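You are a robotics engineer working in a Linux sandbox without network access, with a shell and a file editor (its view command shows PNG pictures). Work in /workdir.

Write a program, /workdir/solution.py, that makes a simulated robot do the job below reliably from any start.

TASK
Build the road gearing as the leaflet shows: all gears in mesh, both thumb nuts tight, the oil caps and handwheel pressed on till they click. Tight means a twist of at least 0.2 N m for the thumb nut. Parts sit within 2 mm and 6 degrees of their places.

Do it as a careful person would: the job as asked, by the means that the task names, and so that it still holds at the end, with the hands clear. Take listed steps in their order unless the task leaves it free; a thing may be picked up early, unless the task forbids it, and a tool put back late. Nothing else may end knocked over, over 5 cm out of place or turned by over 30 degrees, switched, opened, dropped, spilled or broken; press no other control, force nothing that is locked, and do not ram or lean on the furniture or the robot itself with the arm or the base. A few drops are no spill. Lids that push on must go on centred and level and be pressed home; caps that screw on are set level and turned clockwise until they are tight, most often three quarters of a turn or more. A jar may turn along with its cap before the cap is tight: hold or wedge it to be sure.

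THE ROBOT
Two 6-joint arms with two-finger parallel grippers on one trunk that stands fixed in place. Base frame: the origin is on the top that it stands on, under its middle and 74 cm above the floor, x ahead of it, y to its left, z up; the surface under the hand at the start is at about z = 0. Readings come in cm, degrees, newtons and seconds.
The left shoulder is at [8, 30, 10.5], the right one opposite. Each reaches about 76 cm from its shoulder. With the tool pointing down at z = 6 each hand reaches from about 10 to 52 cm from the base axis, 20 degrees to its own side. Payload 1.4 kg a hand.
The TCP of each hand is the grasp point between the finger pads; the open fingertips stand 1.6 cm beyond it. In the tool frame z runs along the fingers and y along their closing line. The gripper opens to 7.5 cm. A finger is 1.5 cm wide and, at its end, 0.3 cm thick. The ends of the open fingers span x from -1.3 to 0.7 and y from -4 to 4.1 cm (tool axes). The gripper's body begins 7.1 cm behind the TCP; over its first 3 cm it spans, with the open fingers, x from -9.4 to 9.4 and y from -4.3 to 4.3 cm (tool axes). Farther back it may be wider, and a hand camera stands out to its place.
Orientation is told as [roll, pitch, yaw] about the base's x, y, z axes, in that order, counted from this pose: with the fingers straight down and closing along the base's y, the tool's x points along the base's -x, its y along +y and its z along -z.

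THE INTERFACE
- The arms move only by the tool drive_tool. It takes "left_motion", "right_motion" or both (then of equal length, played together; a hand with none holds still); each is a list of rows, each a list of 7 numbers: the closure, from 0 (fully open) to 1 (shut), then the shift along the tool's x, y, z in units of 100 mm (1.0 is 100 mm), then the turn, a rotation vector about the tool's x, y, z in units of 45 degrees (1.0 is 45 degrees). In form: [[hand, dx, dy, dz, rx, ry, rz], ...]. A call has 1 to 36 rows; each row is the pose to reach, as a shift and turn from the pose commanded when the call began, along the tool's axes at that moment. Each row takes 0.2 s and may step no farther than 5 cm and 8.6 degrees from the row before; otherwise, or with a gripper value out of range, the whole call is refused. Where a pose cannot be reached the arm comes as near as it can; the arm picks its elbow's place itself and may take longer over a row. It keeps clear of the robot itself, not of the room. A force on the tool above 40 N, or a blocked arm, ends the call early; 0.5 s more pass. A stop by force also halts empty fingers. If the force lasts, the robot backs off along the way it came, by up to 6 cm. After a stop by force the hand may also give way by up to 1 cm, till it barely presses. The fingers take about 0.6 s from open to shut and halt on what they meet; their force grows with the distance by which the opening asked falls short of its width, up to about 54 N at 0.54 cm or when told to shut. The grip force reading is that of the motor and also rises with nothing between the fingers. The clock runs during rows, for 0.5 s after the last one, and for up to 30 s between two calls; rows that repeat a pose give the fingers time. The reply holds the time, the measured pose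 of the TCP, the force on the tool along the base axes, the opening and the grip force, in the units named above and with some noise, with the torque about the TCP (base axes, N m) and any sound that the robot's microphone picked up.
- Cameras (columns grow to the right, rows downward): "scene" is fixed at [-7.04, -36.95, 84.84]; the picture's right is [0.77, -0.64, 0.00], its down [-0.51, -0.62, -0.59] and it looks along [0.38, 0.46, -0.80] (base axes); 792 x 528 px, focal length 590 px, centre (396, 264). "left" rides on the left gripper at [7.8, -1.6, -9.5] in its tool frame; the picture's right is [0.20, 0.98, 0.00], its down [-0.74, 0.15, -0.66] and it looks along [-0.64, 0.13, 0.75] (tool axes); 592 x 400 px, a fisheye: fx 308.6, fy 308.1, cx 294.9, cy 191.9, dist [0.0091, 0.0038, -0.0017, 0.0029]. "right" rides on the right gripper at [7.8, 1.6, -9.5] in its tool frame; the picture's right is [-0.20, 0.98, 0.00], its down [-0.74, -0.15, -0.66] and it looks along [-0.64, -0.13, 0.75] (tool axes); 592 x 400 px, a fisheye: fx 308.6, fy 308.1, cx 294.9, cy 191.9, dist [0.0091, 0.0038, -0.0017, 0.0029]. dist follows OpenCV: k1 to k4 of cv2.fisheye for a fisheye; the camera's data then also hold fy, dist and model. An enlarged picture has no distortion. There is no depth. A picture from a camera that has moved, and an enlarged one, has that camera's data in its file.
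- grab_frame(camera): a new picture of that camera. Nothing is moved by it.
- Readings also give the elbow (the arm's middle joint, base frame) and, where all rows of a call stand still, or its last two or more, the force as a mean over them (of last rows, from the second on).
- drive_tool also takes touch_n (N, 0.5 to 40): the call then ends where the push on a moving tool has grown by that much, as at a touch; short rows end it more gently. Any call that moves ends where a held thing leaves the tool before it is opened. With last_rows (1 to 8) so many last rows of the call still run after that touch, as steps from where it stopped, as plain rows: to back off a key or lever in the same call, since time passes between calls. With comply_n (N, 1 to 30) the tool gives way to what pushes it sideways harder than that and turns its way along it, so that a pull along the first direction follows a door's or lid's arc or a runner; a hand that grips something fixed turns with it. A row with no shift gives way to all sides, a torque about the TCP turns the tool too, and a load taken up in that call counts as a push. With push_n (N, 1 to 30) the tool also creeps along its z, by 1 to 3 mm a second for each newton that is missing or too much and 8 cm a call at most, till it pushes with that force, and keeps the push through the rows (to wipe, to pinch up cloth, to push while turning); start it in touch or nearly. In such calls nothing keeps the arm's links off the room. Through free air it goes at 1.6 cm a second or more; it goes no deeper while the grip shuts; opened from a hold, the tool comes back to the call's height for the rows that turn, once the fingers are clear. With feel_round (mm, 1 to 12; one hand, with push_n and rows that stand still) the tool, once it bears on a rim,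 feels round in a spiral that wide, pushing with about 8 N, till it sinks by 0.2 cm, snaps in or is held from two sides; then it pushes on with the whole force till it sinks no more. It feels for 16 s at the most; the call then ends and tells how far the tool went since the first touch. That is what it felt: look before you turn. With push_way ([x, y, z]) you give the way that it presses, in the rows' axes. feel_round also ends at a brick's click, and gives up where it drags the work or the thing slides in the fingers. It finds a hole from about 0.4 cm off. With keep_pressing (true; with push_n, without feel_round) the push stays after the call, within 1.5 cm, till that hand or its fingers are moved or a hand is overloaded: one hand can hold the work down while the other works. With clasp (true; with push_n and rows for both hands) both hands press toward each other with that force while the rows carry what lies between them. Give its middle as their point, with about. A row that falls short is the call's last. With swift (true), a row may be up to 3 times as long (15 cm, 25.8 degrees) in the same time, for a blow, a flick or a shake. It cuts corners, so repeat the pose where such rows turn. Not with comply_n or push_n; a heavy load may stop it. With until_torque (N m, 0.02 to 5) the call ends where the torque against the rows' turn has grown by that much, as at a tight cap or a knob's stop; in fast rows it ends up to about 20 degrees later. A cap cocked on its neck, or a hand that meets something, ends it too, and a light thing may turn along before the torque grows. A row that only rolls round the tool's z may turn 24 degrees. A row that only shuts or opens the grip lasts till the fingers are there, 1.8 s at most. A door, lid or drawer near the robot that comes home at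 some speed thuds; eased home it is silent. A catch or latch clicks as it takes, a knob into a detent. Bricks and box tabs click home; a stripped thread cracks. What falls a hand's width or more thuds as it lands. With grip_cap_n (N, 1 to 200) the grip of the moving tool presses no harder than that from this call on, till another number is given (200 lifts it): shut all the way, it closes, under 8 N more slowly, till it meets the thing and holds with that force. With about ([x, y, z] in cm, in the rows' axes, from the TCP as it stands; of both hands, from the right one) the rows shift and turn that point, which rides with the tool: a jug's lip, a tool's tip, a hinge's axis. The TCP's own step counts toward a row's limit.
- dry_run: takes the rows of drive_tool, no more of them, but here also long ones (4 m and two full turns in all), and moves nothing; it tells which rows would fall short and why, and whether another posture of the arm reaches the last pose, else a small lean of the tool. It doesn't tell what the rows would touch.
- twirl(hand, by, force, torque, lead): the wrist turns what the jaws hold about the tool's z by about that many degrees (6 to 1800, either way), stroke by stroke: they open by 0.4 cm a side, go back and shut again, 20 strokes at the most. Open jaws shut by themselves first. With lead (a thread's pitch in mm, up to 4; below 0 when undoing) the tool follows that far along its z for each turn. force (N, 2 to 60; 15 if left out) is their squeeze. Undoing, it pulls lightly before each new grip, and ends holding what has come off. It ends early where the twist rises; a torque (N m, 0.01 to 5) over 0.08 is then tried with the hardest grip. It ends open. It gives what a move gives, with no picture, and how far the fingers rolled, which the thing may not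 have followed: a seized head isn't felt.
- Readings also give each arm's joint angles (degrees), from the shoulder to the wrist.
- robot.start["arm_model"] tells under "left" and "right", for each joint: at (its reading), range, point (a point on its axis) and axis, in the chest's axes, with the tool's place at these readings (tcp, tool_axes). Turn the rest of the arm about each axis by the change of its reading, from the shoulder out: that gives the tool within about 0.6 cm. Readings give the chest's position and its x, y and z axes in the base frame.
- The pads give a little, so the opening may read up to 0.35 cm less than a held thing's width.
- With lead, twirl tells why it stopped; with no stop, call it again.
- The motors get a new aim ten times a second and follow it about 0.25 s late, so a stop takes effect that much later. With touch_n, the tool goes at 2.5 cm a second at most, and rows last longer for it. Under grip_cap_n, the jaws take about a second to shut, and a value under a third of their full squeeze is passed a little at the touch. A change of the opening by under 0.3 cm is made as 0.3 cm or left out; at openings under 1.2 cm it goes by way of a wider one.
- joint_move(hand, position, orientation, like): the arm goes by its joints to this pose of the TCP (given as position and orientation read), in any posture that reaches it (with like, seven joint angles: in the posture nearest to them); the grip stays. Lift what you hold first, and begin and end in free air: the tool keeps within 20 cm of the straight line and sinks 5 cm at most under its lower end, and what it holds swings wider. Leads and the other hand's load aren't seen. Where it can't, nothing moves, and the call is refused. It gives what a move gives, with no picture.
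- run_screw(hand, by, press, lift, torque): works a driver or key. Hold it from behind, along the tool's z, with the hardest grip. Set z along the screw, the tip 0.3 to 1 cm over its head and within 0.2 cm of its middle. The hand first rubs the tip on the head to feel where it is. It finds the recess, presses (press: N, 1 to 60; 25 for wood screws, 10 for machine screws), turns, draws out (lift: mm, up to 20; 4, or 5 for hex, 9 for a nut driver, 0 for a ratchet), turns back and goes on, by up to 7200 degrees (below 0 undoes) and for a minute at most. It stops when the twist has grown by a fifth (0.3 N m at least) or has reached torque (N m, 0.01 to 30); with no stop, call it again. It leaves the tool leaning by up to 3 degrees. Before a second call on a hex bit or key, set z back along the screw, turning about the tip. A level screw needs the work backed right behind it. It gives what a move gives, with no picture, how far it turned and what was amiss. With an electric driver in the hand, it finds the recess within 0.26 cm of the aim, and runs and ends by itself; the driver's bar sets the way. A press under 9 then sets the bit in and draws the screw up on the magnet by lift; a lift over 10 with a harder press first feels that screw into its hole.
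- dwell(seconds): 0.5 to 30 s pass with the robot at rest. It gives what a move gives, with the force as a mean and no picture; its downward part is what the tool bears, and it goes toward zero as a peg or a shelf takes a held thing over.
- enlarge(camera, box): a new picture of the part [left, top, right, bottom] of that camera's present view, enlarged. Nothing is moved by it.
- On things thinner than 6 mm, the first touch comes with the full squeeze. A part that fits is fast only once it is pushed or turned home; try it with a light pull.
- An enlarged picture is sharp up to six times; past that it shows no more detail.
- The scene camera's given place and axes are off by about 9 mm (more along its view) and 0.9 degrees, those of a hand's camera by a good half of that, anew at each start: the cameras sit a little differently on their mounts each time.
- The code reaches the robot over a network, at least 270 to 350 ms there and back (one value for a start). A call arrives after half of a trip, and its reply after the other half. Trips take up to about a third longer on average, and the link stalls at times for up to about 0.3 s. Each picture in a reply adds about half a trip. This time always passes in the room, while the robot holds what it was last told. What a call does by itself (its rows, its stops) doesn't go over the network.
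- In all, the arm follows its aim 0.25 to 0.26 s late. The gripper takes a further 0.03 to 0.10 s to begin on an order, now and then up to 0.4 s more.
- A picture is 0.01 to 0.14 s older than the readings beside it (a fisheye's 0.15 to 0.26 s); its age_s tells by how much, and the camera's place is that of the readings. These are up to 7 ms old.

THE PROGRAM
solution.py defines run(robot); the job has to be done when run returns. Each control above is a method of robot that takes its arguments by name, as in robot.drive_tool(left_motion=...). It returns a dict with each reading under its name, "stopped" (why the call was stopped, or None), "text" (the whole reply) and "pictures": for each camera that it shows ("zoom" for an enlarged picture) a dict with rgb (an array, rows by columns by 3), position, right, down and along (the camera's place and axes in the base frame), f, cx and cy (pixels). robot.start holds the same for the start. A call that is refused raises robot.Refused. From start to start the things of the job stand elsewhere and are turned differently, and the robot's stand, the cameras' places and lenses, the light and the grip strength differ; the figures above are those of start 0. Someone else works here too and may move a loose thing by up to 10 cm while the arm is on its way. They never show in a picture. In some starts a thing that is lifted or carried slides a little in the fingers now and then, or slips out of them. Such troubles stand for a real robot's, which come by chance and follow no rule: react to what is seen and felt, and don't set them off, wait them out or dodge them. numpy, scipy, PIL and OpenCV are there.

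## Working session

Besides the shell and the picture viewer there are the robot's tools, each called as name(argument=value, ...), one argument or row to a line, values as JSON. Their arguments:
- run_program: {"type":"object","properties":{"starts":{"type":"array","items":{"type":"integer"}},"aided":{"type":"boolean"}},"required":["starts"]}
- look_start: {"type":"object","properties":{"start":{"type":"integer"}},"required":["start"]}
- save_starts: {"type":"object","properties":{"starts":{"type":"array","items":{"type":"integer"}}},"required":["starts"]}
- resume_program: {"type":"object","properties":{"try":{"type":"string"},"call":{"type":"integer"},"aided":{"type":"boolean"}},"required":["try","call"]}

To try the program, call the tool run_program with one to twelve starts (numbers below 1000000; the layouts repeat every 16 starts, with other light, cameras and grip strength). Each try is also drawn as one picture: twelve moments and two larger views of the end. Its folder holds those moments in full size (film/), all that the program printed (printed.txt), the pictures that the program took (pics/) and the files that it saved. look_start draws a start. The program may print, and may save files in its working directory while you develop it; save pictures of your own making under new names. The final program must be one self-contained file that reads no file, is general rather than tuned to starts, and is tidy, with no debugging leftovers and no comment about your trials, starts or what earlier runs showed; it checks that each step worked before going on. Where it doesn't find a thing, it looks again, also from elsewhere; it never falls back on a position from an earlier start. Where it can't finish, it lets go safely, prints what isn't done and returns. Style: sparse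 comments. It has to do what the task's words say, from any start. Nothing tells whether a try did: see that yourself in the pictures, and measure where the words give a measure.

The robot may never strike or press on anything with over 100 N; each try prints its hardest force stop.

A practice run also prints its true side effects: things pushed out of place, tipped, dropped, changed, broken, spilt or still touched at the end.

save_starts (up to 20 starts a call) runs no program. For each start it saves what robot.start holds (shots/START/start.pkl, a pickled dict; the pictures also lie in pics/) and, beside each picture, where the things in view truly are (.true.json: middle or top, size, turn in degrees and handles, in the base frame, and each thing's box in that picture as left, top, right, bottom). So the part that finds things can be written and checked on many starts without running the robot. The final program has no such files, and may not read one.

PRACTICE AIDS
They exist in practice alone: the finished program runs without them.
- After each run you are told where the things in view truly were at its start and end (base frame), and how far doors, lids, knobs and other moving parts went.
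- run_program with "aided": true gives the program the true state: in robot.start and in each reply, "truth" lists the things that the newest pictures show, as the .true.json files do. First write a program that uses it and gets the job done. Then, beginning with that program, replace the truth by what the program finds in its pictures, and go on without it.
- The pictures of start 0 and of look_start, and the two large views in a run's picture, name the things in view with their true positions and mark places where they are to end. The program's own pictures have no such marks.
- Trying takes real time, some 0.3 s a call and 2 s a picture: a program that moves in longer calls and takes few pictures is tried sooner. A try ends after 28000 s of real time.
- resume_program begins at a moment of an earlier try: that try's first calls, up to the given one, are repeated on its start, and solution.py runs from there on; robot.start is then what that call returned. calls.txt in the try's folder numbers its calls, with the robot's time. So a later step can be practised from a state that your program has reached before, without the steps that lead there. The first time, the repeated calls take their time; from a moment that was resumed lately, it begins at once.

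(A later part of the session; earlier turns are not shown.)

run_program(
  starts=[312,313,314,315,316,317,318,319,320,321,322,324],
)

```text
start 312: the program ran to its end; ended at 2132 s after 998 calls; force stops 0; side effects: none; picture: runs/054_start312/film.png
truly, at the start (base frame, cm): stub axle middle [34.5, -11.8, 3.7], turned -90.0 degrees; stub axle middle [34.5, -16.0, 3.7], turned -90.0 degrees; stub axle middle [34.5, -20.2, 3.7], turned -90.0 degrees; pinion shaft middle [9.0, 3.7, 4.1], turned 133.0 degrees; short spacer middle [52.0, -14.7, 0.5], turned 30.0 degrees; tall spacer middle [26.9, 35.5, 1.0], turned 177.0 degrees; double gear middle [7.8, 13.9, 1.6], turned 30.0 degrees; double gear middle [40.3, 44.6, 1.6], turned 87.0 degrees; final drive gear middle [38.8, 29.5, 1.1], turned 163.0 degrees; bearing bridge middle [36.5, 9.4, 1.9], turned -90.0 degrees; pillar middle [28.5, -12.5, 4.6], turned -90.0 degrees; pillar middle [28.5, -19.5, 4.6], turned -90.0 degrees; thumb nut middle [27.2, 30.3, 0.7], turned -69.0 degrees; thumb nut middle [47.6, -26.4, 0.7], turned 16.0 degrees; oil cap middle [33.4, -8.7, 0.9], turned -126.0 degrees; oil cap middle [43.1, -28.3, 0.9], turned -74.0 degrees
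truly, at the end (base frame, cm): pinion shaft middle [25.5, 17.7, 6.2], turned -54.0 degrees; double gear middle [25.5, 7.4, 6.2], turned -57.0 degrees; double gear middle [25.5, 12.6, 5.2], turned -53.0 degrees; final drive gear middle [25.5, 2.3, 6.7], turned 12.0 degrees; bearing bridge middle [25.5, 9.4, 8.5], turned -90.0 degrees; pillar middle [25.6, 22.0, 5.2], turned -30.0 degrees; pillar middle [25.5, -3.2, 5.2], turned 60.0 degrees; thumb nut middle [25.5, 22.0, 9.3], turned 1.0 degrees; thumb nut middle [25.5, -3.2, 9.3], turned -171.0 degrees; oil cap middle [25.5, 2.4, 9.7], turned 57.0 degrees; oil cap middle [25.5, 7.5, 9.7], turned 168.0 degrees; oil cap middle [25.5, 12.6, 9.7], turned 179.0 degrees; handwheel middle [25.5, 17.7, 10.1], turned -117.0 degrees; flywheel middle [26.5, 63.6, 6.1], turned 90.0 degrees; spoke middle [22.6, -60.0, 1.8], turned -90.0 degrees; end cap middle [39.5, 64.8, 4.4], turned 90.0 degrees
Trying again, as the left arm is at its limit.
Trying again, as the oil cap slipped out of the fingers.
Trying again, as the oil cap is not where it was.

start 313: the program ran to its end; ended at 1852 s after 890 calls; force stops 0; side effects: none; picture: runs/054_start313/film.png
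truly, at the start (base frame, cm): stub axle middle [34.5, -21.8, 3.7], turned -90.0 degrees; stub axle middle [34.5, -26.0, 3.7], turned -90.0 degrees; stub axle middle [34.5, -30.2, 3.7], turned -90.0 degrees; pinion shaft middle [29.8, -42.8, 4.1], turned 137.0 degrees; short spacer middle [45.6, 24.8, 0.5], turned -69.0 degrees; tall spacer middle [45.9, 1.4, 1.0], turned -157.0 degrees; double gear middle [14.3, 20.7, 1.6], turned 107.0 degrees; double gear middle [23.4, 35.3, 1.6], turned -6.0 degrees; final drive gear middle [37.6, 21.6, 1.1], turned -118.0 degrees; bearing bridge middle [36.5, -0.6, 1.9], turned -90.0 degrees; pillar middle [28.5, -22.5, 4.6], turned -90.0 degrees; pillar middle [28.5, -29.5, 4.6], turned -90.0 degrees; thumb nut middle [44.8, -4.1, 0.7], turned -60.0 degrees; thumb nut middle [14.3, -4.1, 0.7], turned -71.0 degrees; oil cap middle [41.2, -10.7, 0.9], turned -170.0 degrees; oil cap middle [18.7, -12.5, 0.9], turned -4.0 degrees
truly, at the end (base frame, cm): double gear middle [25.5, -2.5, 6.2], turned 149.0 degrees; double gear middle [25.4, 2.6, 5.2], turned -167.0 degrees; final drive gear middle [25.5, -7.6, 6.7], turned -179.0 degrees; bearing bridge middle [25.5, -0.6, 8.5], turned -90.0 degrees; pillar middle [25.6, -13.2, 5.2], turned 61.0 degrees; thumb nut middle [25.5, -13.2, 9.3], turned 180.0 degrees; thumb nut middle [25.5, 12.0, 9.3], turned 2.0 degrees; oil cap middle [25.5, -2.5, 9.7], turned -80.0 degrees; oil cap middle [25.5, 2.6, 9.7], turned -57.0 degrees; oil cap middle [25.5, -7.7, 9.7], turned 24.0 degrees; handwheel middle [25.5, 7.7, 10.1], turned -61.0 degrees; flywheel middle [26.5, 53.6, 6.1], turned 90.0 degrees; end cap middle [39.5, 54.8, 4.4], turned 90.0 degrees; spoke middle [22.6, -70.0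, 1.8], turned -90.0 degrees; spoke middle [19.0, -70.0, 1.8], turned -90.0 degrees; spoke middle [15.4, -70.0, 1.8], turned -90.0 degrees
Trying again, as the handwheel is not where it was.

start 314: the program ran to its end; ended at 2169 s after 995 calls; force stops 0; side effects: none; picture: runs/054_start314/film.png
truly, at the start (base frame, cm): stub axle middle [34.5, -11.8, 3.7], turned -90.0 degrees; stub axle middle [34.5, -16.0, 3.7], turned -90.0 degrees; stub axle middle [34.5, -20.2, 3.7], turned -90.0 degrees; pinion shaft middle [11.3, 5.8, 4.1], turned -82.0 degrees; short spacer middle [42.9, 7.8, 0.5], turned 126.0 degrees; tall spacer middle [38.4, -8.1, 1.0], turned -52.0 degrees; double gear middle [34.3, 37.8, 1.6], turned 131.0 degrees; double gear middle [10.2, 15.2, 1.6], turned 111.0 degrees; final drive gear middle [44.2, 26.1, 1.1], turned -83.0 degrees; bearing bridge middle [44.9, 6.1, 1.2], turned -96.0 degrees; pillar middle [28.5, -12.5, 4.6], turned -90.0 degrees; pillar middle [28.5, -19.5, 4.6], turned -90.0 degrees; thumb nut middle [17.0, -3.3, 0.7], turned -110.0 degrees; thumb nut middle [54.2, -17.7, 0.7], turned -78.0 degrees; oil cap middle [13.2, -17.4, 0.9], turned 102.0 degrees; oil cap middle [34.1, -7.0, 0.9], turned -79.0 degrees
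truly, at the end (base frame, cm): pinion shaft middle [25.5, 17.7, 6.2], turned -101.0 degrees; double gear middle [25.5, 12.6, 5.2], turned 18.0 degrees; double gear middle [25.5, 7.5, 6.2], turned -8.0 degrees; final drive gear middle [25.5, 2.4, 6.7], turned -164.0 degrees; bearing bridge middle [25.5, 9.4, 8.5], turned -90.0 degrees; pillar middle [25.6, 22.0, 5.2], turned -30.0 degrees; pillar middle [25.6, -3.2, 5.2], turned 61.0 degrees; thumb nut middle [25.5, 22.0, 9.3], turned 90.0 degrees; thumb nut middle [25.5, -3.2, 9.3], turned 14.0 degrees; oil cap middle [25.5, 7.4, 9.7], turned -84.0 degrees; oil cap middle [25.5, 12.6, 9.7], turned -178.0 degrees; oil cap middle [25.5, 2.3, 9.7], turned 10.0 degrees; handwheel middle [25.5, 17.7, 10.1], turned 21.0 degrees; flywheel middle [26.5, 63.6, 6.1], turned 90.0 degrees; spoke middle [22.6, -60.0, 1.8], turned -90.0 degrees; end cap middle [39.5, 64.8, 4.4], turned 90.0 degrees
Trying again, as the pinion shaft slipped out of the fingers.
Trying again, as the stub axle slipped out of the fingers.
Trying again, as the left arm is at its limit.
Trying again, as the handwheel is not where it was.

start 315: the program ran to its end; ended at 2262 s after 1076 calls; force stops 0; side effects: none; picture: runs/054_start315/film.png
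truly, at the start (base frame, cm): stub axle middle [34.5, -21.8, 3.7], turned -90.0 degrees; stub axle middle [34.5, -26.0, 3.7], turned -90.0 degrees; stub axle middle [34.5, -30.2, 3.7], turned -90.0 degrees; pinion shaft middle [6.9, -9.7, 1.4], turned -165.0 degrees; short spacer middle [36.3, 19.2, 0.5], turned 66.0 degrees; tall spacer middle [41.0, 7.4, 1.0], turned -87.0 degrees; double gear middle [4.6, 12.9, 1.6], turned -138.0 degrees; double gear middle [42.1, 30.9, 1.6], turned 50.0 degrees; final drive gear middle [11.1, -4.8, 1.1], turned 121.0 degrees; bearing bridge middle [34.6, -3.4, 1.5], turned 96.0 degrees; pillar middle [28.5, -22.5, 4.6], turned -90.0 degrees; pillar middle [28.5, -29.5, 4.6], turned -90.0 degrees; thumb nut middle [15.7, -19.3, 0.7], turned 106.0 degrees; thumb nut middle [9.8, -13.5, 0.7], turned 106.0 degrees; oil cap middle [14.0, -32.7, 0.9], turned 132.0 degrees; oil cap middle [47.9, -23.7, 0.9], turned -91.0 degrees
truly, at the end (base frame, cm): double gear middle [25.5, -2.6, 6.2], turned -83.0 degrees; double gear middle [25.4, 2.6, 5.2], turned -44.0 degrees; final drive gear middle [25.5, -7.7, 6.7], turned 61.0 degrees; bearing bridge middle [25.5, -0.6, 8.5], turned -90.0 degrees; pillar middle [25.5, -13.2, 5.2], turned 60.0 degrees; thumb nut middle [25.5, 12.0, 9.3], turned 98.0 degrees; thumb nut middle [25.5, -13.2, 9.3], turned 65.0 degrees; oil cap middle [25.5, -7.7, 9.7], turned 29.0 degrees; oil cap middle [25.5, -2.6, 9.7], turned 30.0 degrees; oil cap middle [25.5, 2.5, 9.7], turned -47.0 degrees; handwheel middle [25.5, 7.7, 10.1], turned -41.0 degrees; flywheel middle [26.5, 53.6, 6.1], turned 90.0 degrees; end cap middle [39.5, 54.8, 4.4], turned 90.0 degrees; spoke middle [22.6, -70.0, 1.8],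 turned -90.0 degrees; spoke middle [19.0, -70.0, 1.8], turned -90.0 degrees; spoke middle [15.4, -70.0, 1.8], turned -90.0 degrees
Trying again, as the pinion shaft slipped out of the fingers.
Trying again, as the bearing bridge slipped out of the fingers.
Trying again, as the thumb nut slipped out of the fingers.
Trying again, as the thumb nut slipped out of the fingers.

start 316: the program ran to its end; ended at 1985 s after 938 calls; force stops 0; side effects: none; picture: runs/054_start316/film.png
truly, at the start (base frame, cm): stub axle middle [34.5, -11.8, 3.7], turned -90.0 degrees; stub axle middle [34.5, -16.0, 3.7], turned -90.0 degrees; stub axle middle [34.5, -20.2, 3.7], turned -90.0 degrees; pinion shaft middle [34.3, -28.8, 4.1], turned 60.0 degrees; short spacer middle [31.7, 28.8, 0.5], turned 62.0 degrees; tall spacer middle [35.4, 38.6, 1.0], turned 11.0 degrees; double gear middle [20.1, 34.1, 1.6], turned -162.0 degrees; double gear middle [7.4, 13.8, 1.6], turned -140.0 degrees; final drive gear middle [41.7, 27.9, 1.1], turned 126.0 degrees; bearing bridge middle [41.0, 5.3, 0.7], turned 91.0 degrees; pillar middle [28.5, -12.5, 4.6], turned -90.0 degrees; pillar middle [28.5, -19.5, 4.6], turned -90.0 degrees; thumb nut middle [53.8, -16.2, 0.7], turned -89.0 degrees; thumb nut middle [10.4, -6.3, 0.7], turned -70.0 degrees; oil cap middle [40.5, -25.4, 0.9], turned 39.0 degrees; oil cap middle [49.8, -16.7, 0.9], turned -100.0 degrees
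truly, at the end (base frame, cm): pinion shaft middle [25.5, 17.7, 6.2], turned -149.0 degrees; double gear middle [25.5, 12.6, 5.2], turned -129.0 degrees; double gear middle [25.5, 7.5, 6.2], turned 107.0 degrees; final drive gear middle [25.5, 2.3, 6.7], turned 19.0 degrees; bearing bridge middle [25.5, 9.4, 8.5], turned -90.0 degrees; pillar middle [25.5, 22.0, 5.2], turned -31.0 degrees; pillar middle [25.5, -3.2, 5.2], turned 61.0 degrees; thumb nut middle [25.5, -3.2, 9.3], turned -18.0 degrees; thumb nut middle [25.5, 22.0, 9.3], turned 14.0 degrees; oil cap middle [25.5, 12.6, 9.7], turned -34.0 degrees; oil cap middle [25.5, 2.3, 9.7], turned 35.0 degrees; oil cap middle [25.5, 7.5, 9.7], turned -98.0 degrees; handwheel middle [25.5, 17.7, 10.1], turned -28.0 degrees; flywheel middle [26.5, 63.6, 6.1], turned 90.0 degrees; spoke middle [22.6, -60.0, 1.8], turned -90.0 degrees; spoke middle [19.0, -60.0, 1.8], turned -90.0 degrees
Trying again, as the tall spacer slipped out of the fingers.
Trying again, as the bearing bridge is not where it was.

start 317: the program ran to its end; ended at 2471 s after 1088 calls; force stops 0; side effects: none; picture: runs/054_start317/film.png
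truly, at the start (base frame, cm): stub axle middle [34.5, -11.8, 3.7], turned -90.0 degrees; stub axle middle [34.5, -16.0, 3.7], turned -90.0 degrees; stub axle middle [34.5, -20.2, 3.7], turned -90.0 degrees; pinion shaft middle [30.1, -29.7, 4.1], turned -37.0 degrees; short spacer middle [41.3, 10.0, 0.5], turned 51.0 degrees; tall spacer middle [25.9, 32.3, 1.0], turned -5.0 degrees; double gear middle [23.7, 45.5, 1.6], turned -13.0 degrees; double gear middle [32.8, 35.1, 1.6], turned 170.0 degrees; final drive gear middle [43.9, 20.0, 1.1], turned -17.0 degrees; bearing bridge middle [36.5, 9.4, 1.9], turned -90.0 degrees; pillar middle [28.5, -12.5, 4.6], turned -90.0 degrees; pillar middle [28.5, -19.5, 4.6], turned -90.0 degrees; thumb nut middle [46.5, 5.1, 0.7], turned 152.0 degrees; thumb nut middle [17.0, -16.0, 0.7], turned 1.0 degrees; oil cap middle [18.3, -20.1, 0.8], turned 12.0 degrees; oil cap middle [16.1, -22.0, 0.9], turned -77.0 degrees
truly, at the end (base frame, cm): pinion shaft middle [25.5, 17.7, 6.2], turned 78.0 degrees; double gear middle [25.4, 7.4, 6.2], turned -79.0 degrees; double gear middle [25.5, 12.5, 5.2], turned 31.0 degrees; final drive gear middle [25.5, 2.3, 6.7], turned -132.0 degrees; bearing bridge middle [25.5, 9.4, 8.5], turned -90.0 degrees; pillar middle [25.5, 22.0, 5.2], turned -105.0 degrees; pillar middle [25.5, -3.2, 5.2], turned 60.0 degrees; thumb nut middle [25.5, 22.0, 9.3], turned 178.0 degrees; thumb nut middle [25.5, -3.2, 9.3], turned 164.0 degrees; oil cap middle [25.5, 12.5, 9.7], turned -25.0 degrees; oil cap middle [25.5, 2.3, 9.7], turned 29.0 degrees; oil cap middle [25.5, 7.4, 9.7], turned -12.0 degrees; handwheel middle [25.5, 17.7, 10.1], turned -129.0 degrees; flywheel middle [26.5, 63.6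, 6.1], turned 90.0 degrees; end cap middle [39.5, 64.8, 4.4], turned 90.0 degrees; spoke middle [22.6, -60.0, 1.8], turned -90.0 degrees
Trying again, as the thumb nut is not where it was.
Trying again, as the oil cap has shifted too far in the fingers.

start 318: the program ran to its end; ended at 3032 s after 1341 calls; force stops 0; side effects: none; picture: runs/054_start318/film.png
truly, at the start (base frame, cm): stub axle middle [34.5, -21.8, 3.7], turned -90.0 degrees; stub axle middle [34.5, -26.0, 3.7], turned -90.0 degrees; stub axle middle [34.5, -30.2, 3.7], turned -90.0 degrees; pinion shaft middle [11.9, -3.2, 1.3], turned 76.0 degrees; short spacer middle [28.9, -18.7, 0.5], turned -123.0 degrees; tall spacer middle [43.4, -16.2, 1.0], turned -41.0 degrees; double gear middle [24.0, 25.0, 1.6], turned 39.0 degrees; double gear middle [14.5, 8.3, 1.6], turned 19.0 degrees; final drive gear middle [43.9, 9.6, 1.1], turned -92.0 degrees; bearing bridge middle [36.5, -0.6, 1.9], turned -90.0 degrees; pillar middle [28.5, -22.5, 4.6], turned -90.0 degrees; pillar middle [28.5, -29.5, 4.6], turned -90.0 degrees; thumb nut middle [43.7, 25.8, 0.7], turned 177.0 degrees; thumb nut middle [57.0, -24.7, 0.7], turned 164.0 degrees; oil cap middle [30.4, -37.6, 0.9], turned 157.0 degrees; oil cap middle [18.4, -32.3, 0.9], turned 13.0 degrees
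truly, at the end (base frame, cm): pinion shaft middle [25.5, 7.7, 6.2], turned 169.0 degrees; double gear middle [25.5, 2.6, 5.2], turned 42.0 degrees; double gear middle [25.5, -2.6, 6.2], turned 163.0 degrees; final drive gear middle [25.5, -7.7, 6.7], turned -109.0 degrees; bearing bridge middle [25.5, -0.6, 8.5], turned -90.0 degrees; thumb nut middle [25.5, 12.0, 9.3], turned -88.0 degrees; thumb nut middle [25.5, -13.2, 9.3], turned -125.0 degrees; oil cap middle [25.5, 2.6, 9.7], turned -169.0 degrees; oil cap middle [25.5, -7.7, 9.7], turned 31.0 degrees; oil cap middle [25.5, -2.5, 9.7], turned -45.0 degrees; handwheel middle [25.5, 7.7, 10.1], turned 52.0 degrees; flywheel middle [26.5, 53.6, 6.1], turned 90.0 degrees; spoke middle [22.6, -70.0, 1.8], turned -90.0 degrees; spoke middle [19.0, -70.0, 1.8], turned -90.0 degrees; spoke middle [15.4, -70.0, 1.8], turned -90.0 degrees; spoke middle [11.8, -70.0, 1.8], turned -90.0 degrees
Trying again, as the short spacer is not where it was.
Trying again, as the short spacer has shifted too far in the fingers.
Trying again, as the short spacer is not where it was.
Trying again, as the double gear slipped out of the fingers.
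Trying again, as the double gear slipped out of the fingers.
Trying again, as the oil cap slipped out of the fingers.
Trying again, as the right arm was stopped: out of reach.
Trying again, as there is no way to take the oil cap.
Trying again, as the right arm was stopped: out of reach.
Trying again, as the right arm was stopped: out of reach.
Trying again, as the right arm was stopped: out of reach.
Trying again, as the right arm was stopped: out of reach.
Trying again, as the right arm was stopped: out of reach.
Trying again, as the right arm was stopped: out of reach.
Trying again, as the right arm was stopped: out of reach.
Trying again, as there is no way to take the oil cap.

start 319: the program ran to its end; ended at 2197 s after 1000 calls; force stops 0; side effects: none; picture: runs/054_start319/film.png
truly, at the start (base frame, cm): stub axle middle [34.5, -21.8, 3.7], turned -90.0 degrees; stub axle middle [34.5, -26.0, 3.7], turned -90.0 degrees; stub axle middle [34.5, -30.2, 3.7], turned -90.0 degrees; pinion shaft middle [30.6, -19.8, 3.0], turned -44.0 degrees; short spacer middle [42.4, 17.5, 0.5], turned 134.0 degrees; tall spacer middle [43.8, 2.7, 1.0], turned -146.0 degrees; double gear middle [2.5, 10.9, 1.6], turned 85.0 degrees; double gear middle [32.7, 24.5, 1.6], turned 157.0 degrees; final drive gear middle [43.5, 32.9, 1.1], turned 3.0 degrees; bearing bridge middle [33.6, 1.9, 1.4], turned 96.0 degrees; pillar middle [28.5, -22.5, 4.6], turned -90.0 degrees; pillar middle [28.5, -29.5, 4.6], turned -90.0 degrees; thumb nut middle [44.6, -12.1, 0.7], turned 76.0 degrees; thumb nut middle [4.3, -15.9, 0.7], turned 92.0 degrees; oil cap middle [16.3, -6.1, 0.9], turned 63.0 degrees; oil cap middle [13.9, -9.7, 0.9], turned -167.0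 degrees
truly, at the end (base frame, cm): pinion shaft middle [25.5, 7.7, 6.2], turned 149.0 degrees; double gear middle [25.5, -2.6, 6.2], turned 174.0 degrees; double gear middle [25.5, 2.5, 5.2], turned 140.0 degrees; final drive gear middle [25.5, -7.7, 6.7], turned -25.0 degrees; bearing bridge middle [25.5, -0.6, 8.5], turned -90.0 degrees; pillar middle [25.5, -13.2, 5.2], turned 60.0 degrees; thumb nut middle [25.5, 12.0, 9.3], turned -110.0 degrees; thumb nut middle [25.5, -13.2, 9.3], turned 118.0 degrees; oil cap middle [25.5, 2.6, 9.7], turned -57.0 degrees; oil cap middle [25.5, -2.5, 9.7], turned -165.0 degrees; oil cap middle [25.5, -7.7, 9.7], turned -176.0 degrees; handwheel middle [25.5, 7.7, 10.1], turned 20.0 degrees; flywheel middle [26.5, 53.6, 6.1], turned 90.0 degrees; end cap middle [39.5, 54.8, 4.4], turned 90.0 degrees; spoke middle [22.6, -70.0, 1.8], turned -90.0 degrees; spoke middle [19.0, -70.0, 1.8], turned -90.0 degrees
Trying again, as the right arm was stopped: out of reach.
Trying again, as the oil cap is not where it was.

start 320: the program ran to its end; ended at 2179 s after 1006 calls; force stops 0; side effects: none; picture: runs/054_start320/film.png
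truly, at the start (base frame, cm): stub axle middle [34.5, -11.8, 3.7], turned -90.0 degrees; stub axle middle [34.5, -16.0, 3.7], turned -90.0 degrees; stub axle middle [34.5, -20.2, 3.7], turned -90.0 degrees; pinion shaft middle [55.7, -19.8, 4.1], turned 64.0 degrees; short spacer middle [32.8, -2.9, 0.5], turned 36.0 degrees; tall spacer middle [40.0, 39.3, 1.0], turned -167.0 degrees; double gear middle [22.1, 37.8, 1.6], turned 169.0 degrees; double gear middle [33.8, 31.3, 1.6], turned -95.0 degrees; final drive gear middle [44.0, 24.8, 1.1], turned -85.0 degrees; bearing bridge middle [36.5, 9.4, 1.9], turned -90.0 degrees; pillar middle [28.5, -12.5, 4.6], turned -90.0 degrees; pillar middle [28.5, -19.5, 4.6], turned -90.0 degrees; thumb nut middle [45.6, 12.7, 0.7], turned 88.0 degrees; thumb nut middle [42.0, 2.5, 0.7], turned -104.0 degrees; oil cap middle [16.7, -10.7, 0.9], turned -137.0 degrees; oil cap middle [12.7, -21.2, 0.9], turned 28.0 degrees
truly, at the end (base frame, cm): pinion shaft middle [25.5, 17.7, 6.2], turned 103.0 degrees; double gear middle [25.5, 12.6, 5.2], turned 19.0 degrees; double gear middle [25.5, 7.5, 6.2], turned 146.0 degrees; final drive gear middle [25.5, 2.4, 6.7], turned 54.0 degrees; bearing bridge middle [25.5, 9.4, 8.5], turned -90.0 degrees; pillar middle [25.5, 22.0, 5.2], turned -31.0 degrees; pillar middle [25.5, -3.2, 5.2], turned -15.0 degrees; thumb nut middle [25.5, 22.0, 9.3], turned -52.0 degrees; thumb nut middle [25.5, -3.2, 9.3], turned -69.0 degrees; oil cap middle [25.5, 12.6, 9.7], turned -163.0 degrees; oil cap middle [25.5, 2.4, 9.7], turned 56.0 degrees; oil cap middle [25.5, 7.5, 9.7], turned -57.0 degrees; handwheel middle [25.5, 17.7, 10.1], turned -131.0 degrees; flywheel middle [26.5, 63.6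, 6.1], turned 90.0 degrees; end cap middle [39.5, 64.8, 4.4], turned 90.0 degrees; spoke middle [22.6, -60.0, 1.8], turned -90.0 degrees
Trying again, as the thumb nut is not where it was.
Trying again, as the thumb nut slipped out of the fingers.
Trying again, as the oil cap is not where it was.

start 321: the program ran to its end; ended at 1930 s after 876 calls; force stops 0; side effects: none; picture: runs/054_start321/film.png
truly, at the start (base frame, cm): stub axle middle [34.5, -11.8, 3.7], turned -90.0 degrees; stub axle middle [34.5, -16.0, 3.7], turned -90.0 degrees; stub axle middle [34.5, -20.2, 3.7], turned -90.0 degrees; pinion shaft middle [9.2, -17.7, 4.1], turned 61.0 degrees; short spacer middle [10.3, 16.6, 0.5], turned 14.0 degrees; tall spacer middle [34.5, 46.7, 1.0], turned 71.0 degrees; double gear middle [30.4, 31.7, 1.6], turned -109.0 degrees; double gear middle [17.6, 33.1, 1.6], turned 12.0 degrees; final drive gear middle [42.7, 26.0, 1.1], turned -103.0 degrees; bearing bridge middle [39.9, 6.4, 1.5], turned -108.0 degrees; pillar middle [28.5, -12.5, 4.6], turned -90.0 degrees; pillar middle [28.5, -19.5, 4.6], turned -90.0 degrees; thumb nut middle [43.1, 7.0, 0.7], turned -92.0 degrees; thumb nut middle [39.4, -27.6, 0.7], turned 155.0 degrees; oil cap middle [24.7, -29.8, 0.9], turned -40.0 degrees; oil cap middle [30.9, -28.5, 0.9], turned -169.0 degrees
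truly, at the end (base frame, cm): pinion shaft middle [25.5, 17.7, 6.2], turned 155.0 degrees; double gear middle [25.5, 12.5, 5.2], turned 74.0 degrees; double gear middle [25.5, 7.4, 6.2], turned 135.0 degrees; final drive gear middle [25.5, 2.3, 6.7], turned 135.0 degrees; bearing bridge middle [25.5, 9.4, 8.5], turned -90.0 degrees; pillar middle [25.5, 22.0, 5.2], turned -31.0 degrees; pillar middle [25.5, -3.2, 5.2], turned 60.0 degrees; thumb nut middle [25.5, 22.0, 9.3], turned -32.0 degrees; thumb nut middle [25.5, -3.2, 9.3], turned -16.0 degrees; oil cap middle [25.5, 12.5, 9.7], turned -43.0 degrees; oil cap middle [25.5, 7.4, 9.7], turned -78.0 degrees; oil cap middle [25.5, 2.3, 9.7], turned 80.0 degrees; handwheel middle [25.5, 17.7, 10.1], turned -131.0 degrees; spoke middle [22.6, -60.0, 1.8], turned -90.0 degrees; end cap middle [39.5, 64.8, 4.4], turned 90.0 degrees; spoke middle [19.0, -60.0, 1.8], turned -90.0 degrees
Trying again, as the right arm is at its limit.

start 322: the program ran to its end; ended at 1831 s after 845 calls; force stops 0; side effects: none; picture: runs/054_start322/film.png
truly, at the start (base frame, cm): stub axle middle [34.5, -11.8, 3.7], turned -90.0 degrees; stub axle middle [34.5, -16.0, 3.7], turned -90.0 degrees; stub axle middle [34.5, -20.2, 3.7], turned -90.0 degrees; pinion shaft middle [24.5, -27.8, 4.1], turned -153.0 degrees; short spacer middle [43.7, 9.4, 0.5], turned -33.0 degrees; tall spacer middle [44.9, 21.2, 1.0], turned 1.0 degrees; double gear middle [20.4, 38.0, 1.6], turned 101.0 degrees; double gear middle [30.7, 48.0, 1.6], turned 86.0 degrees; final drive gear middle [33.0, 32.1, 1.1], turned -102.0 degrees; bearing bridge middle [36.5, 9.4, 1.9], turned -90.0 degrees; pillar middle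 [28.5, -12.5, 4.6], turned -90.0 degrees; pillar middle [28.5, -19.5, 4.6], turned -90.0 degrees; thumb nut middle [13.1, 7.4, 0.7], turned -59.0 degrees; thumb nut middle [4.4, 8.0, 0.7], turned 102.0 degrees; oil cap middle [34.4, -28.8, 0.9], turned 65.0 degrees; oil cap middle [49.6, -14.2, 0.9], turned 4.0 degrees
truly, at the end (base frame, cm): pinion shaft middle [25.5, 17.7, 6.2], turned -44.0 degrees; double gear middle [25.4, 12.5, 5.2], turned -7.0 degrees; double gear middle [25.5, 7.4, 6.2], turned 41.0 degrees; final drive gear middle [25.4, 2.3, 6.7], turned -159.0 degrees; bearing bridge middle [25.5, 9.4, 8.5], turned -90.0 degrees; pillar middle [25.6, 22.0, 5.2], turned -32.0 degrees; pillar middle [25.5, -3.2, 5.2], turned -15.0 degrees; thumb nut middle [25.5, 22.0, 9.3], turned 18.0 degrees; thumb nut middle [25.5, -3.2, 9.3], turned 146.0 degrees; oil cap middle [25.5, 12.5, 9.7], turned -35.0 degrees; oil cap middle [25.5, 7.4, 9.7], turned -34.0 degrees; oil cap middle [25.5, 2.3, 9.7], turned 168.0 degrees; handwheel middle [25.5, 17.7, 10.1], turned -95.0 degrees; flywheel middle [26.5, 63.6, 6.1], turned 90.0 degrees; end cap middle [39.5, 64.8, 4.4], turned 90.0 degrees; spoke middle [22.6, -60.0, 1.8], turned -90.0 degrees
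Trying again, as the fingers missed the thumb nut.
Trying again, as the right arm was stopped: out of reach.

start 324: the program ran to its end; ended at 2639 s after 1189 calls; force stops 0; side effects: none; picture: runs/054_start324/film.png
truly, at the start (base frame, cm): stub axle middle [34.5, -21.8, 3.7], turned -90.0 degrees; stub axle middle [34.5, -26.0, 3.7], turned -90.0 degrees; stub axle middle [34.5, -30.2, 3.7], turned -90.0 degrees; pinion shaft middle [48.5, -37.0, 4.1], turned 177.0 degrees; short spacer middle [42.1, 11.5, 0.5], turned 158.0 degrees; tall spacer middle [23.6, -18.5, 1.0], turned -4.0 degrees; double gear middle [11.8, 16.5, 1.6], turned 51.0 degrees; double gear middle [33.7, 22.7, 1.6], turned 109.0 degrees; final drive gear middle [44.4, 19.5, 1.1], turned -100.0 degrees; bearing bridge middle [36.5, -0.6, 1.9], turned -90.0 degrees; pillar middle [28.5, -22.5, 4.6], turned -90.0 degrees; pillar middle [28.5, -29.5, 4.6], turned -90.0 degrees; thumb nut middle [13.2, -1.5, 0.7], turned -68.0 degrees; thumb nut middle [15.1, -22.1, 0.7], turned -16.0 degrees; oil cap middle [34.0, -17.1, 0.9], turned 3.0 degrees; oil cap middle [13.3, -29.6, 0.9], turned -10.0 degrees
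truly, at the end (base frame, cm): stub axle middle [25.5, 2.5, 5.3], turned 149.0 degrees; pinion shaft middle [25.5, 7.6, 6.2], turned -150.0 degrees; double gear middle [25.5, -2.5, 6.2], turned 19.0 degrees; double gear middle [25.5, 2.5, 5.2], turned 168.0 degrees; final drive gear middle [25.5, -7.7, 6.7], turned 146.0 degrees; bearing bridge middle [25.5, -0.6, 8.5], turned -90.0 degrees; pillar middle [25.5, -13.2, 5.2], turned 61.0 degrees; pillar middle [25.5, 12.0, 5.2], turned 60.0 degrees; thumb nut middle [25.5, 12.0, 9.3], turned 96.0 degrees; thumb nut middle [25.5, -13.2, 9.3], turned -33.0 degrees; oil cap middle [25.5, 2.5, 9.7], turned -11.0 degrees; oil cap middle [13.3, -29.6, 0.9], turned -10.0 degrees; oil cap middle [25.5, -2.6, 9.7], turned 100.0 degrees; handwheel middle [25.5, 7.6, 10.1], turned 73.0 degrees; flywheel middle [26.5, 53.6, 6.1], turned 90.0 degrees; spoke middle [22.6, -70.0, 1.8], turned -90.0 degrees
Trying again, as the thumb nut is not where it was.
Trying again, as the oil cap is not to be found.
Trying again, as the oil cap is not to be found.
Trying again, as the oil cap is not to be found.
Stopped, as the oil cap is not to be found. Not done: oil cap
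```

```bash
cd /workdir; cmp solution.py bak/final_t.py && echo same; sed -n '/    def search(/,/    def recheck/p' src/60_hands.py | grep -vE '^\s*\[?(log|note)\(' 
```

```text
same
    def search(self, kind):
        """Looks for a kind of part that is not where it was thought to be, first round that place."""
        near, budget = self.last_seen.get(kind), 10
        for target in itertools.chain([] if near is None else [near], [None], self.blind_spots(near)):
            known, self.charted = list(self.parts), None
            if target is None:
                self.look_round()
            else:
                self.explore_at(target)
            doubtful = [p for p in self.parts if p not in known or p in self.surplus()]
            for spot in itertools.islice(self.suspects(kind, doubtful, near), min(budget, 6 if target is None else 2)):
                budget -= 1
                if self.examine(kind, spot, [p for p in doubtful if norm(p.centre - spot) < 4]):
                    return
            if kind not in self.missing():
                return

    def suspects(self, kind, doubtful, near):
        """One by one, the places not yet examined where a part may lie that was last seen near, or never."""
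        if self.block is None or self.charted is None:
            return
        spots = self.patches(kind.colours + ['bright'] * (kind not in (WHEEL, BRIDGE)))
        if near is None or kind is BRIDGE:
            spots.sort(key=lambda P: norm(P) + 30 * (self.furniture.distance(P) < 1))
        else:
            spots += [self.landing(P + 30 * EZ, P)
                      for P in [near, *grid([0], [-10, 0, 10], [0])][:1 if self.charted.view.arm else 4]]
            spots.sort(key=lambda P: norm((P - near)[:2]) + 30 * any(norm(P - old) < 2 for old in self.oddities))
        alike = sorted((p for p in doubtful if set(p.kind.colours) & set(kind.colours)),
                       key=lambda p: (p.kind is not kind, 0 if near is None else norm(p.centre - near)))
        for spot in [p.centre for p in alike] + spots:
            if all(norm(spot - P) > 3.5 for P in self.combed.setdefault(kind, [])):
                self.combed[kind].append(spot)
                yield spot

    def examine(self, kind, target, guesses):
        """Looks for a part round the target from three sides. If it is there, however it lies, it replaces the guesses."""
        views = []
        for _ in range(3):
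            with contextlib.suppress(Trouble):
                arm = self.stand_over(target, min(16 + kind.extent, 26), [view.T[:3, 3] for view in views])
                self.sight(arm)
                views.append(arm.shade(self.close_view(arm, kind, pose(p=target - kind.middle), 5)))
        known, self.parts = self.parts, [p for p in self.parts if p not in guesses]
        hunt = Hunt(self, views, kind, target, 5, self.homes.get(kind, ()))
        found = hunt.findings([p.T for p in guesses if p.kind is kind]) if views else []
        merit, T = found[0] if found else (0, np.eye(4))
        rivals = [(Hunt(self, views, p.kind, target, 5), p.T) for p in guesses if found and p.kind is RIVAL.get(kind)]
        if merit < max([0.85 if self.was_refuted(kind, T) else 0.66]
                       + [other.fitted(*other.polished(S))[0] for other, S in rivals]):
            self.parts = known
            return False
        T, level = hunt.settled(T)
        self.parts += [p for p in guesses if p.kind is not kind and kind.solid.at(T).distance(p.centre) > 0.7]
        self.parts.append(Part(kind, T, sure=True, tumbled=not level))
        self.combed[kind] = []
        return True

    def sight(self, arm):
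        """Corrects the arm's pose by the bed, and by the bridge too once that is mounted."""
        view = arm.shade(arm.picture())
        bridge, hand = next((p for p in self.parts if p.kind is BRIDGE and p.seat), None), view.hidden
        if bridge:
            view.hidden = hand | view.cover(self.things(), 2)
        doubt = arm.localise(view) + np.diag([0.04] * 3 + [0.002] * 3) ** 2
        if bridge:
            view.hidden = hand
            fit = refine(view, bridge.T, view.T, doubt, outline_of(BRIDGE, view, self.blocker(view, bridge)),
                         [4, 3, 2, 1.5], noise=0.7)
            if fit.count > 30 and fit.support > 0.4:
                arm.seen_at(view, bridge.T @ inv(fit.T) @ view.T)

    def close_view(self, arm, kind, T, margin):
        view = arm.picture() if kind is BRIDGE else arm.zoom(apply(T, kind.middle), kind.extent + margin)
        if view is None:
            raise Trouble(f'the {kind.name} is out of view')
        return view

    def recheck(self, arm, part, unsure=False):
```

View /workdir/runs/054_start324/film.png

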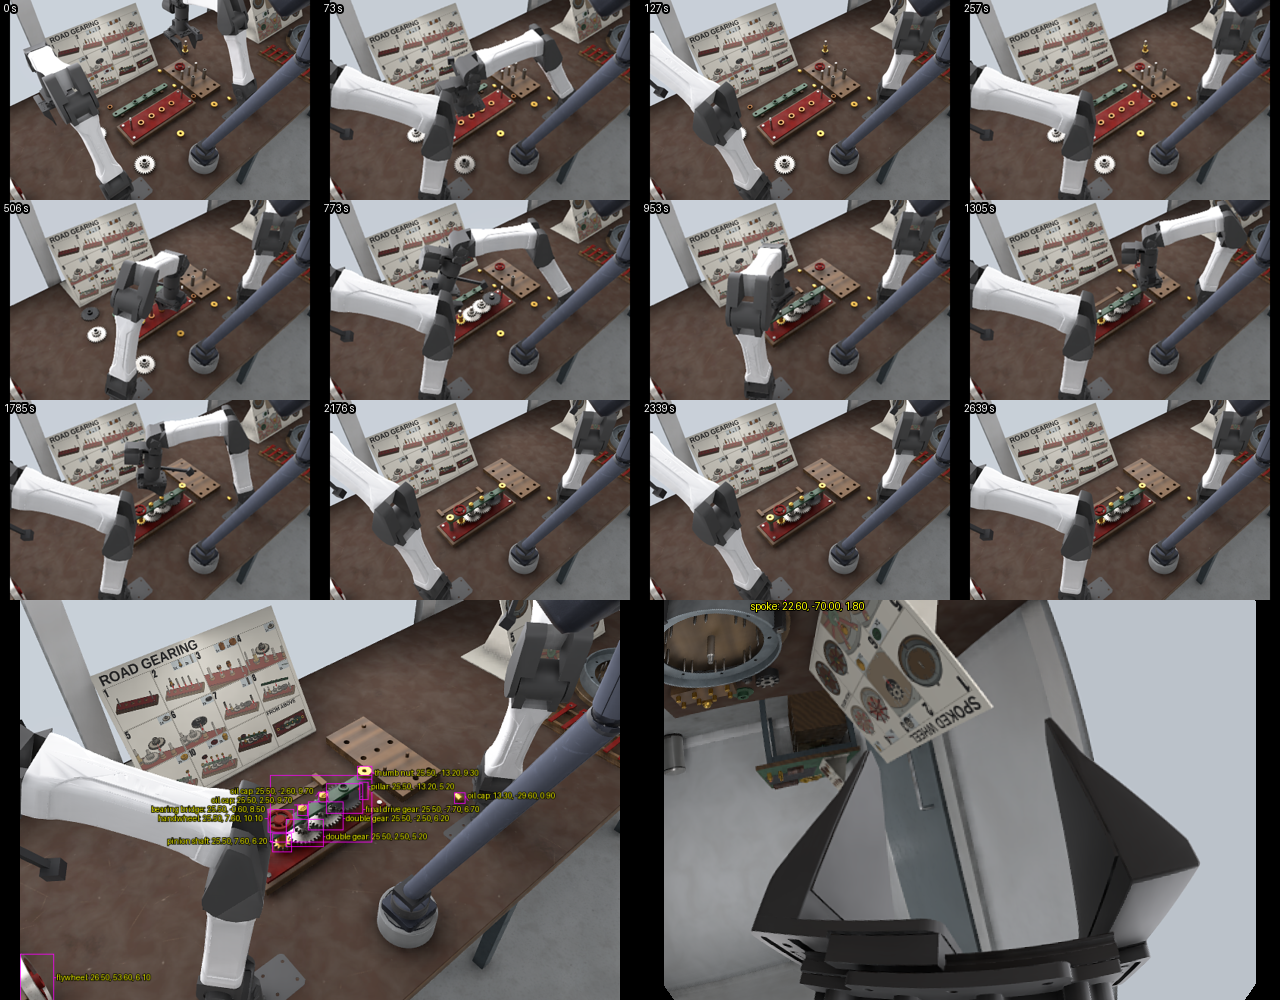

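```bash
cd /workdir && stat -c '%y %n' runs/054_start312/solution.py runs/054_start312/film.png runs/054_start324/film.png runs/052_start300/film.png runs/052_start311/film.png | cut -c12-19,36-; grep -n "def in_range" -A8 src/58_bench.py; sed -n '/    def chart(/,/    def find_station/p' src/58_bench.py | head -60; sed -n '/    def explore(/,$p' src/58_bench.py | head -120; sed -n '/    def blind_spots/,/    def search/p' src/60_hands.py
```

```text
03:28:29 runs/054_start312/solution.py
00:00:00 runs/054_start312/film.png
00:00:00 runs/054_start324/film.png
00:00:00 runs/052_start300/film.png
00:00:00 runs/052_start311/film.png
126:    def in_range(self, P):
127-        x, y, _ = np.moveaxis(apply(inv(self.arms[0].station), P), -1, 0)
128-        return (x > -1) & (x < 62) & (np.abs(y) < 53)
129-
130-    def scene_view(self, X=None, margin=0.0):
131-        """The scene camera's picture, or an enlarged one of the points X."""
132-        if X is None:
133-            view = View(self.robot.grab_frame(camera='scene')['pictures']['scene'])
134-        else:
    def chart(self, view, middle=(0, 0, 0), half=64, step=0.25):
        """A chart of what a view shows beside the known things."""
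        chart = Chart(view, middle, half, step)
        covered = chart.stamp(self.furniture, 0.35)
        chart.seen &= ~chart.stamp(self.things() + self.marks, 0.25) & self.in_range(chart.P)
        chart.sort_colours(~covered)
        chart.open = chart.seen & ~covered
        chart.shows['red'] *= ~chart.stamp(BED, 0.6)
        chart.shows['yellow'] *= np.where(covered, chart.shows['gold'], 1)
        return chart

    def find_leaflet(self, least):
        """Finds the leaflet's stand by the best sight of it so far. False if that shows less than least of its lower edge."""
        view, ahead = self.scene_view(), heading(self.arms[0].station[:3, 0]) / DEG
        chart = self.chart(view, apply(self.arms[0].station, [45, 0, 0]), 45, 0.4)
        paper = chart.shows['grey'] - chart.shows['bare']
        layers = (Solid([slab([0, 0, 1], [0, 21, 1])]).at(LEAN), paper), (Solid([slab([-0.8, 0, 0], [0.8, 21, 0])]), -paper)
        self.glimpses.append(chart.scan(layers, yaws(2, ahead + 31, ahead - 30)))
        area, T = max(self.glimpses, key=lambda glimpse: glimpse[0])
        if area > least:
            self.furniture, self.marks, self.berth = self.furniture + LEAFLET.at(T), self.marks + LEAFLET.at(T), LEAFLET_BERTH.at(T)
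        log('leaflet', area, T[:2, 3], heading(T[:3, 0]) / DEG)
        return area > least

    def find_block(self, view, enlarged):
        """Finds the block with the axles and pillars, if most of it shows."""
        chart = self.chart(view, 2 * EZ, 64, 0.4)
        area, T = chart.scan([(sheet_at(2, BLOCK.half), (chart.shows['wood'] - 0.5 * chart.shows['bare']) * chart.open)], yaws(4))
        if area < 40:
            return
        close = enlarged(apply(T, grid([-12.5, 12.5], [-6, 6], [0, 7])), 2.5)
        if close is None:
            return
        fit = max((locate(close, BLOCK, T @ turn, [2, 2, 0, 0, 0, 0.08], [1.5, 1.5, 0.01, 0.001, 0.001, 0.1],
                          self.blocker(close), effort=1500)
                   for turn in yaws(180, 360)), key=lambda f: f.score)
        shown = close.shows(close.project(apply(fit.T, grid(np.linspace(-12, 12, 13), np.linspace(-6, 6, 7), [2])))).mean()
        log('block', area, fit.T[:2, 3], heading(fit.T[:3, 0]) / DEG, fit.score, 'shown', shown)
        note('block', close, None, fit)
        if fit.score > 0.3 or AXLE not in self.last_seen:
            self.last_seen[AXLE] = T[:3, 3]
        if shown > 0.75 and fit.score > 0.3:
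            self.block = fit.T
            self.furniture, self.marks = self.furniture + BLOCK.solid.at(fit.T), self.marks + BLOCK.marks.at(fit.T)
            self.decks.append((2.0, sheet_at(2, BLOCK.half).at(fit.T)))
            for kind, feet in ((AXLE, BLOCK.axles), (PILLAR, BLOCK.pillars)):
                self.homes[kind] = list(pose(p=apply(fit.T, feet)))
                self.parts += [Part(kind, T) for T in self.homes[kind]]

    def find_rest(self, view, enlarged):
        """Finds the bridge and, near it, the wooden rest on which it comes."""
        self.find_parts(view, enlarged, [BRIDGE])
        for bridge in (p for p in self.parts if p.kind is BRIDGE):
            chart = self.chart(enlarged(bridge.centre[None], 22) or view, bridge.centre * [1, 1, 0], 22, 0.15)
            area, T = chart.scan([(REST, (chart.shows['wood'] - chart.shows['bare']) * chart.open)], yaws(3))
            self.rest = T if area > 12 else pose(long_axes(BRIDGE, bridge.T) @ spin(EZ, np.pi / 2), bridge.centre * [1, 1, 0])
            self.furniture += REST.at(self.rest)
            bridge.T = touch_down(BRIDGE, bridge.T, view.T[:3, 3] - bridge.centre, self.ground(bridge))
            log('rest', area, T[:2, 3], heading(T[:3, 0]) / DEG)

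    def explore(self, view, enlarged):
        """Identifies what a view shows, at first only the block; enlarged(points, margin) gives closer pictures."""
        kinds = () if self.block is None else KIT
        if self.block is None:
            self.find_block(view, enlarged)
        elif self.rest is None:
            self.find_rest(view, enlarged)
        self.find_parts(view, enlarged, kinds)

    def find_parts(self, view, enlarged, kinds):
        chart = self.chart(view)
        self.cells, bare = chart.P, swell(chart.open & (chart.shows['bare'] > 0.3), 1) & chart.open
        self.bare = bare if self.bare is None else self.bare | bare
        self.charted = chart
        for X in sorted(chart.blobs({c for kind in kinds for c in kind.colours}), key=lambda X: norm(X.mean(0)))[:25]:
            if not set(kinds) & set(self.missing()):
                break
            middle = (X.min(0) + X.max(0)) / 2
            half = max(norm(X - middle).max() + 3, 7)
            close = enlarged(middle[None], half)
            for _ in range(0 if close is None else 4):
                part = self.identify(close, X, middle, half, kinds)
                if part is None:
                    break
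                self.parts.append(part)

    def landing(self, eye, X):
        """Where the line of sight through X comes down on something."""
        P = np.linspace(eye, X, 200)
        return P[(self.ground().distance(P) < 0.6).argmax()]

    def identify(self, view, X, middle, half, kinds):
        """The part that best explains what is still unknown near the table points X, or None."""
        chart = self.chart(view, middle, half, 0.1)
        blob = np.zeros((chart.n, chart.n), bool)
        blob[tuple(np.clip((X - chart.P[0, 0])[:, 1::-1] / chart.step + 0.5, 0, chart.n - 1).astype(int).T)] = True
        blob, eye = swell(blob, 8) & chart.seen, view.T[:3, 3]
        odd = blob & (sum(chart.shows[c] for c in ('red', 'green', 'yellow', 'grey')) > 0.5)
        level = next((z for z, top in self.decks if (chart.stamp(top) & odd).sum() > 0.85 * odd.sum()), 0.0)
        kinds = [k for k in kinds if k not in (AXLE, PILLAR) or k in self.missing()]
        matches = {k: np.max([chart.shows[c] for c in k.colours], 0) * blob for k in kinds}
        plain, guesses = chart.shows['bare'] * chart.open, []

        def likeness(kind, T):
            """How well the part's outline at T holds its colours in and keeps them out."""
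            inner, whole = chart.stamp(kind.matt.at(T)), chart.stamp(kind.solid.at(T), 0.1)
            if not inner.any() or view.shows(view.project(chart.P[inner])).mean() < 0.8:
                return 0.0
            lit = matches[kind] * (1 - chart.shows['yellow'] + chart.shows['gold']).clip(0, 1)
            return float(((matches[kind] - plain)[inner].sum() - 1.5 * lit[swell(whole, 5) & ~whole].sum()) / inner.sum())
        for kind in (k for k in kinds if matches[k].sum() * chart.step ** 2 > 0.7):
            for turns in postures(kind):
                area, T = chart.scan([(kind.matt, matches[kind] - plain)], turns)
                guesses.append((likeness(kind, T) + 0.1 * np.log(max(area, 0.1)),
                                shifted(T, (eye - T[:3, 3]) * level / eye[2]), kind))
        guesses = sorted((g for g in guesses if g[0] > 0.3 and (view.arm or not self.was_refuted(g[2], g[1]))),
                         key=lambda g: -g[0])[:6]
        best, merit = None, 0.55
        for _, T, kind in (g for g in guesses if g[0] > guesses[0][0] - 0.4):
            fit = self.fit_loose(view, kind, T, (0.4, 0.1), self.blocker(view), True)
            unusual = kind is not PINION and lies(kind, T) != (kind in (CAP, BRIDGE))
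            worth = fit.score + 0.5 * likeness(kind, fit.T) - 0.12 * unusual
            log('    guess', kind.name, 'lies' if lies(kind, T) else '', fit.score, worth)
            note('guess', view, kind, fit)
            if fit.score > 0.28 and worth > merit and self.things().distance(apply(fit.T, kind.middle)) > 0:
                best, merit = Part(kind, fit.T), worth
        if best and (is_long(best.kind, best.T) or self.furniture.distance(apply(best.T, best.kind.skin)).min() < -0.6):
            best.T = touch_down(best.kind, best.T, eye - best.centre, self.ground())
        log('  found', best and best.kind.name, best.centre if best else middle, merit)
        note('identify', chart, best, guesses)
        return best

    def fit_loose(self, view, kind, T, reach, blocked, unsure=False):
        """Fits a loose part within reach (level, plumb) of T; if its posture is unsure, also reversed and leaning."""
        level, plumb = reach
        starts, span, doubt = [T], [level, level, 0, 0, 0, 0], [level, level, plumb, 0.01, 0.01, 0.001]
        axes, centre = long_axes(kind, T), apply(T, kind.middle)
        if kind is BRIDGE:
            span[5], doubt[2:] = 0.05, [0.5, 0.25, 0.04, 0.1]
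            starts += [turned(T, centre, axes[:, 0], roll) for roll in (-0.4, 0.4) if unsure]
            starts += [come_to_rest(kind, T)] * bool(abs(unrest(kind, T)) > 3 * DEG)
        elif lies(kind, T):
            span[5], doubt[5] = 0.2, 0.2
            if is_long(kind, T):
                span[4], doubt[2], doubt[4] = 0.2 * unsure, 0.3, 0.15
        if on_its_back(kind, T):
            span[2], doubt[2] = 0.8, 0.6
        elif unsure and lies(kind, T) and not kind.two_ended:
            starts += [reversed_pose(kind, S) for S in starts]
        fits = [locate(view, kind, S, span, doubt, blocked, axes, 5000 if span[2] else 700) for S in starts]
        return max(fits, key=lambda f: f.score - 0.25 * min(abs(unrest(kind, f.T)), 0.25) * (kind is BRIDGE))

    def fit_tumbled(self, view, kind, T, blocked):
        """Fits a loose part near T that may lean any way."""
        fits = [locate(view, kind, T, [0.8, 0.8, 0, span, span, span], [0.6, 0.6, 0.15, *[0.07 + span / 2] * 3],
                       blocked, effort=effort)
                for span, effort in ((0, 700), (0.25, 5000))]
        return fits[fits[1].score > fits[0].score + 0.04]


    def blind_spots(self, near=None):
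        """One by one, the unseen places that may hide most."""
        P = self.cells
        weight = np.exp(-(norm(P) / 35) ** 2 if near is None else -norm(P - near) / 12)
        for _ in range(14):
            unseen = self.unseen() * weight
            hope = cv2.GaussianBlur(np.float32(np.sqrt(cv2.GaussianBlur(unseen, (0, 0), 6))), (0, 0), 8) * (unseen > 0)
            if hope.max() <= 0:
                return
            target = P.reshape(-1, 3)[hope.argmax()]
            weight = weight * np.where(norm(P - target) < 6, 0.02, 1)
            log('sweep', target, [kind.name for kind in self.missing()])
            yield target

    def look_round(self, again=False):
        """Explores the whole table anew with the scene camera; or again, for what the arms hid."""
        for arm in self.arms:
            self.park(arm)
        if not again:
            self.bare = None
        with self.arms_aside(0, self.cells[self.unseen() & (norm(self.cells) < 45)][::7] + EZ if again else None):
            self.explore(self.scene_view(), self.scene_view)

    def patches(self, colours):
        """The places where the last chart shows these colours."""
        return [self.landing(self.charted.view.T[:3, 3], (X.min(0) + X.max(0)) / 2) for X in self.charted.blobs(colours)]

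    def search(self, kind):
```

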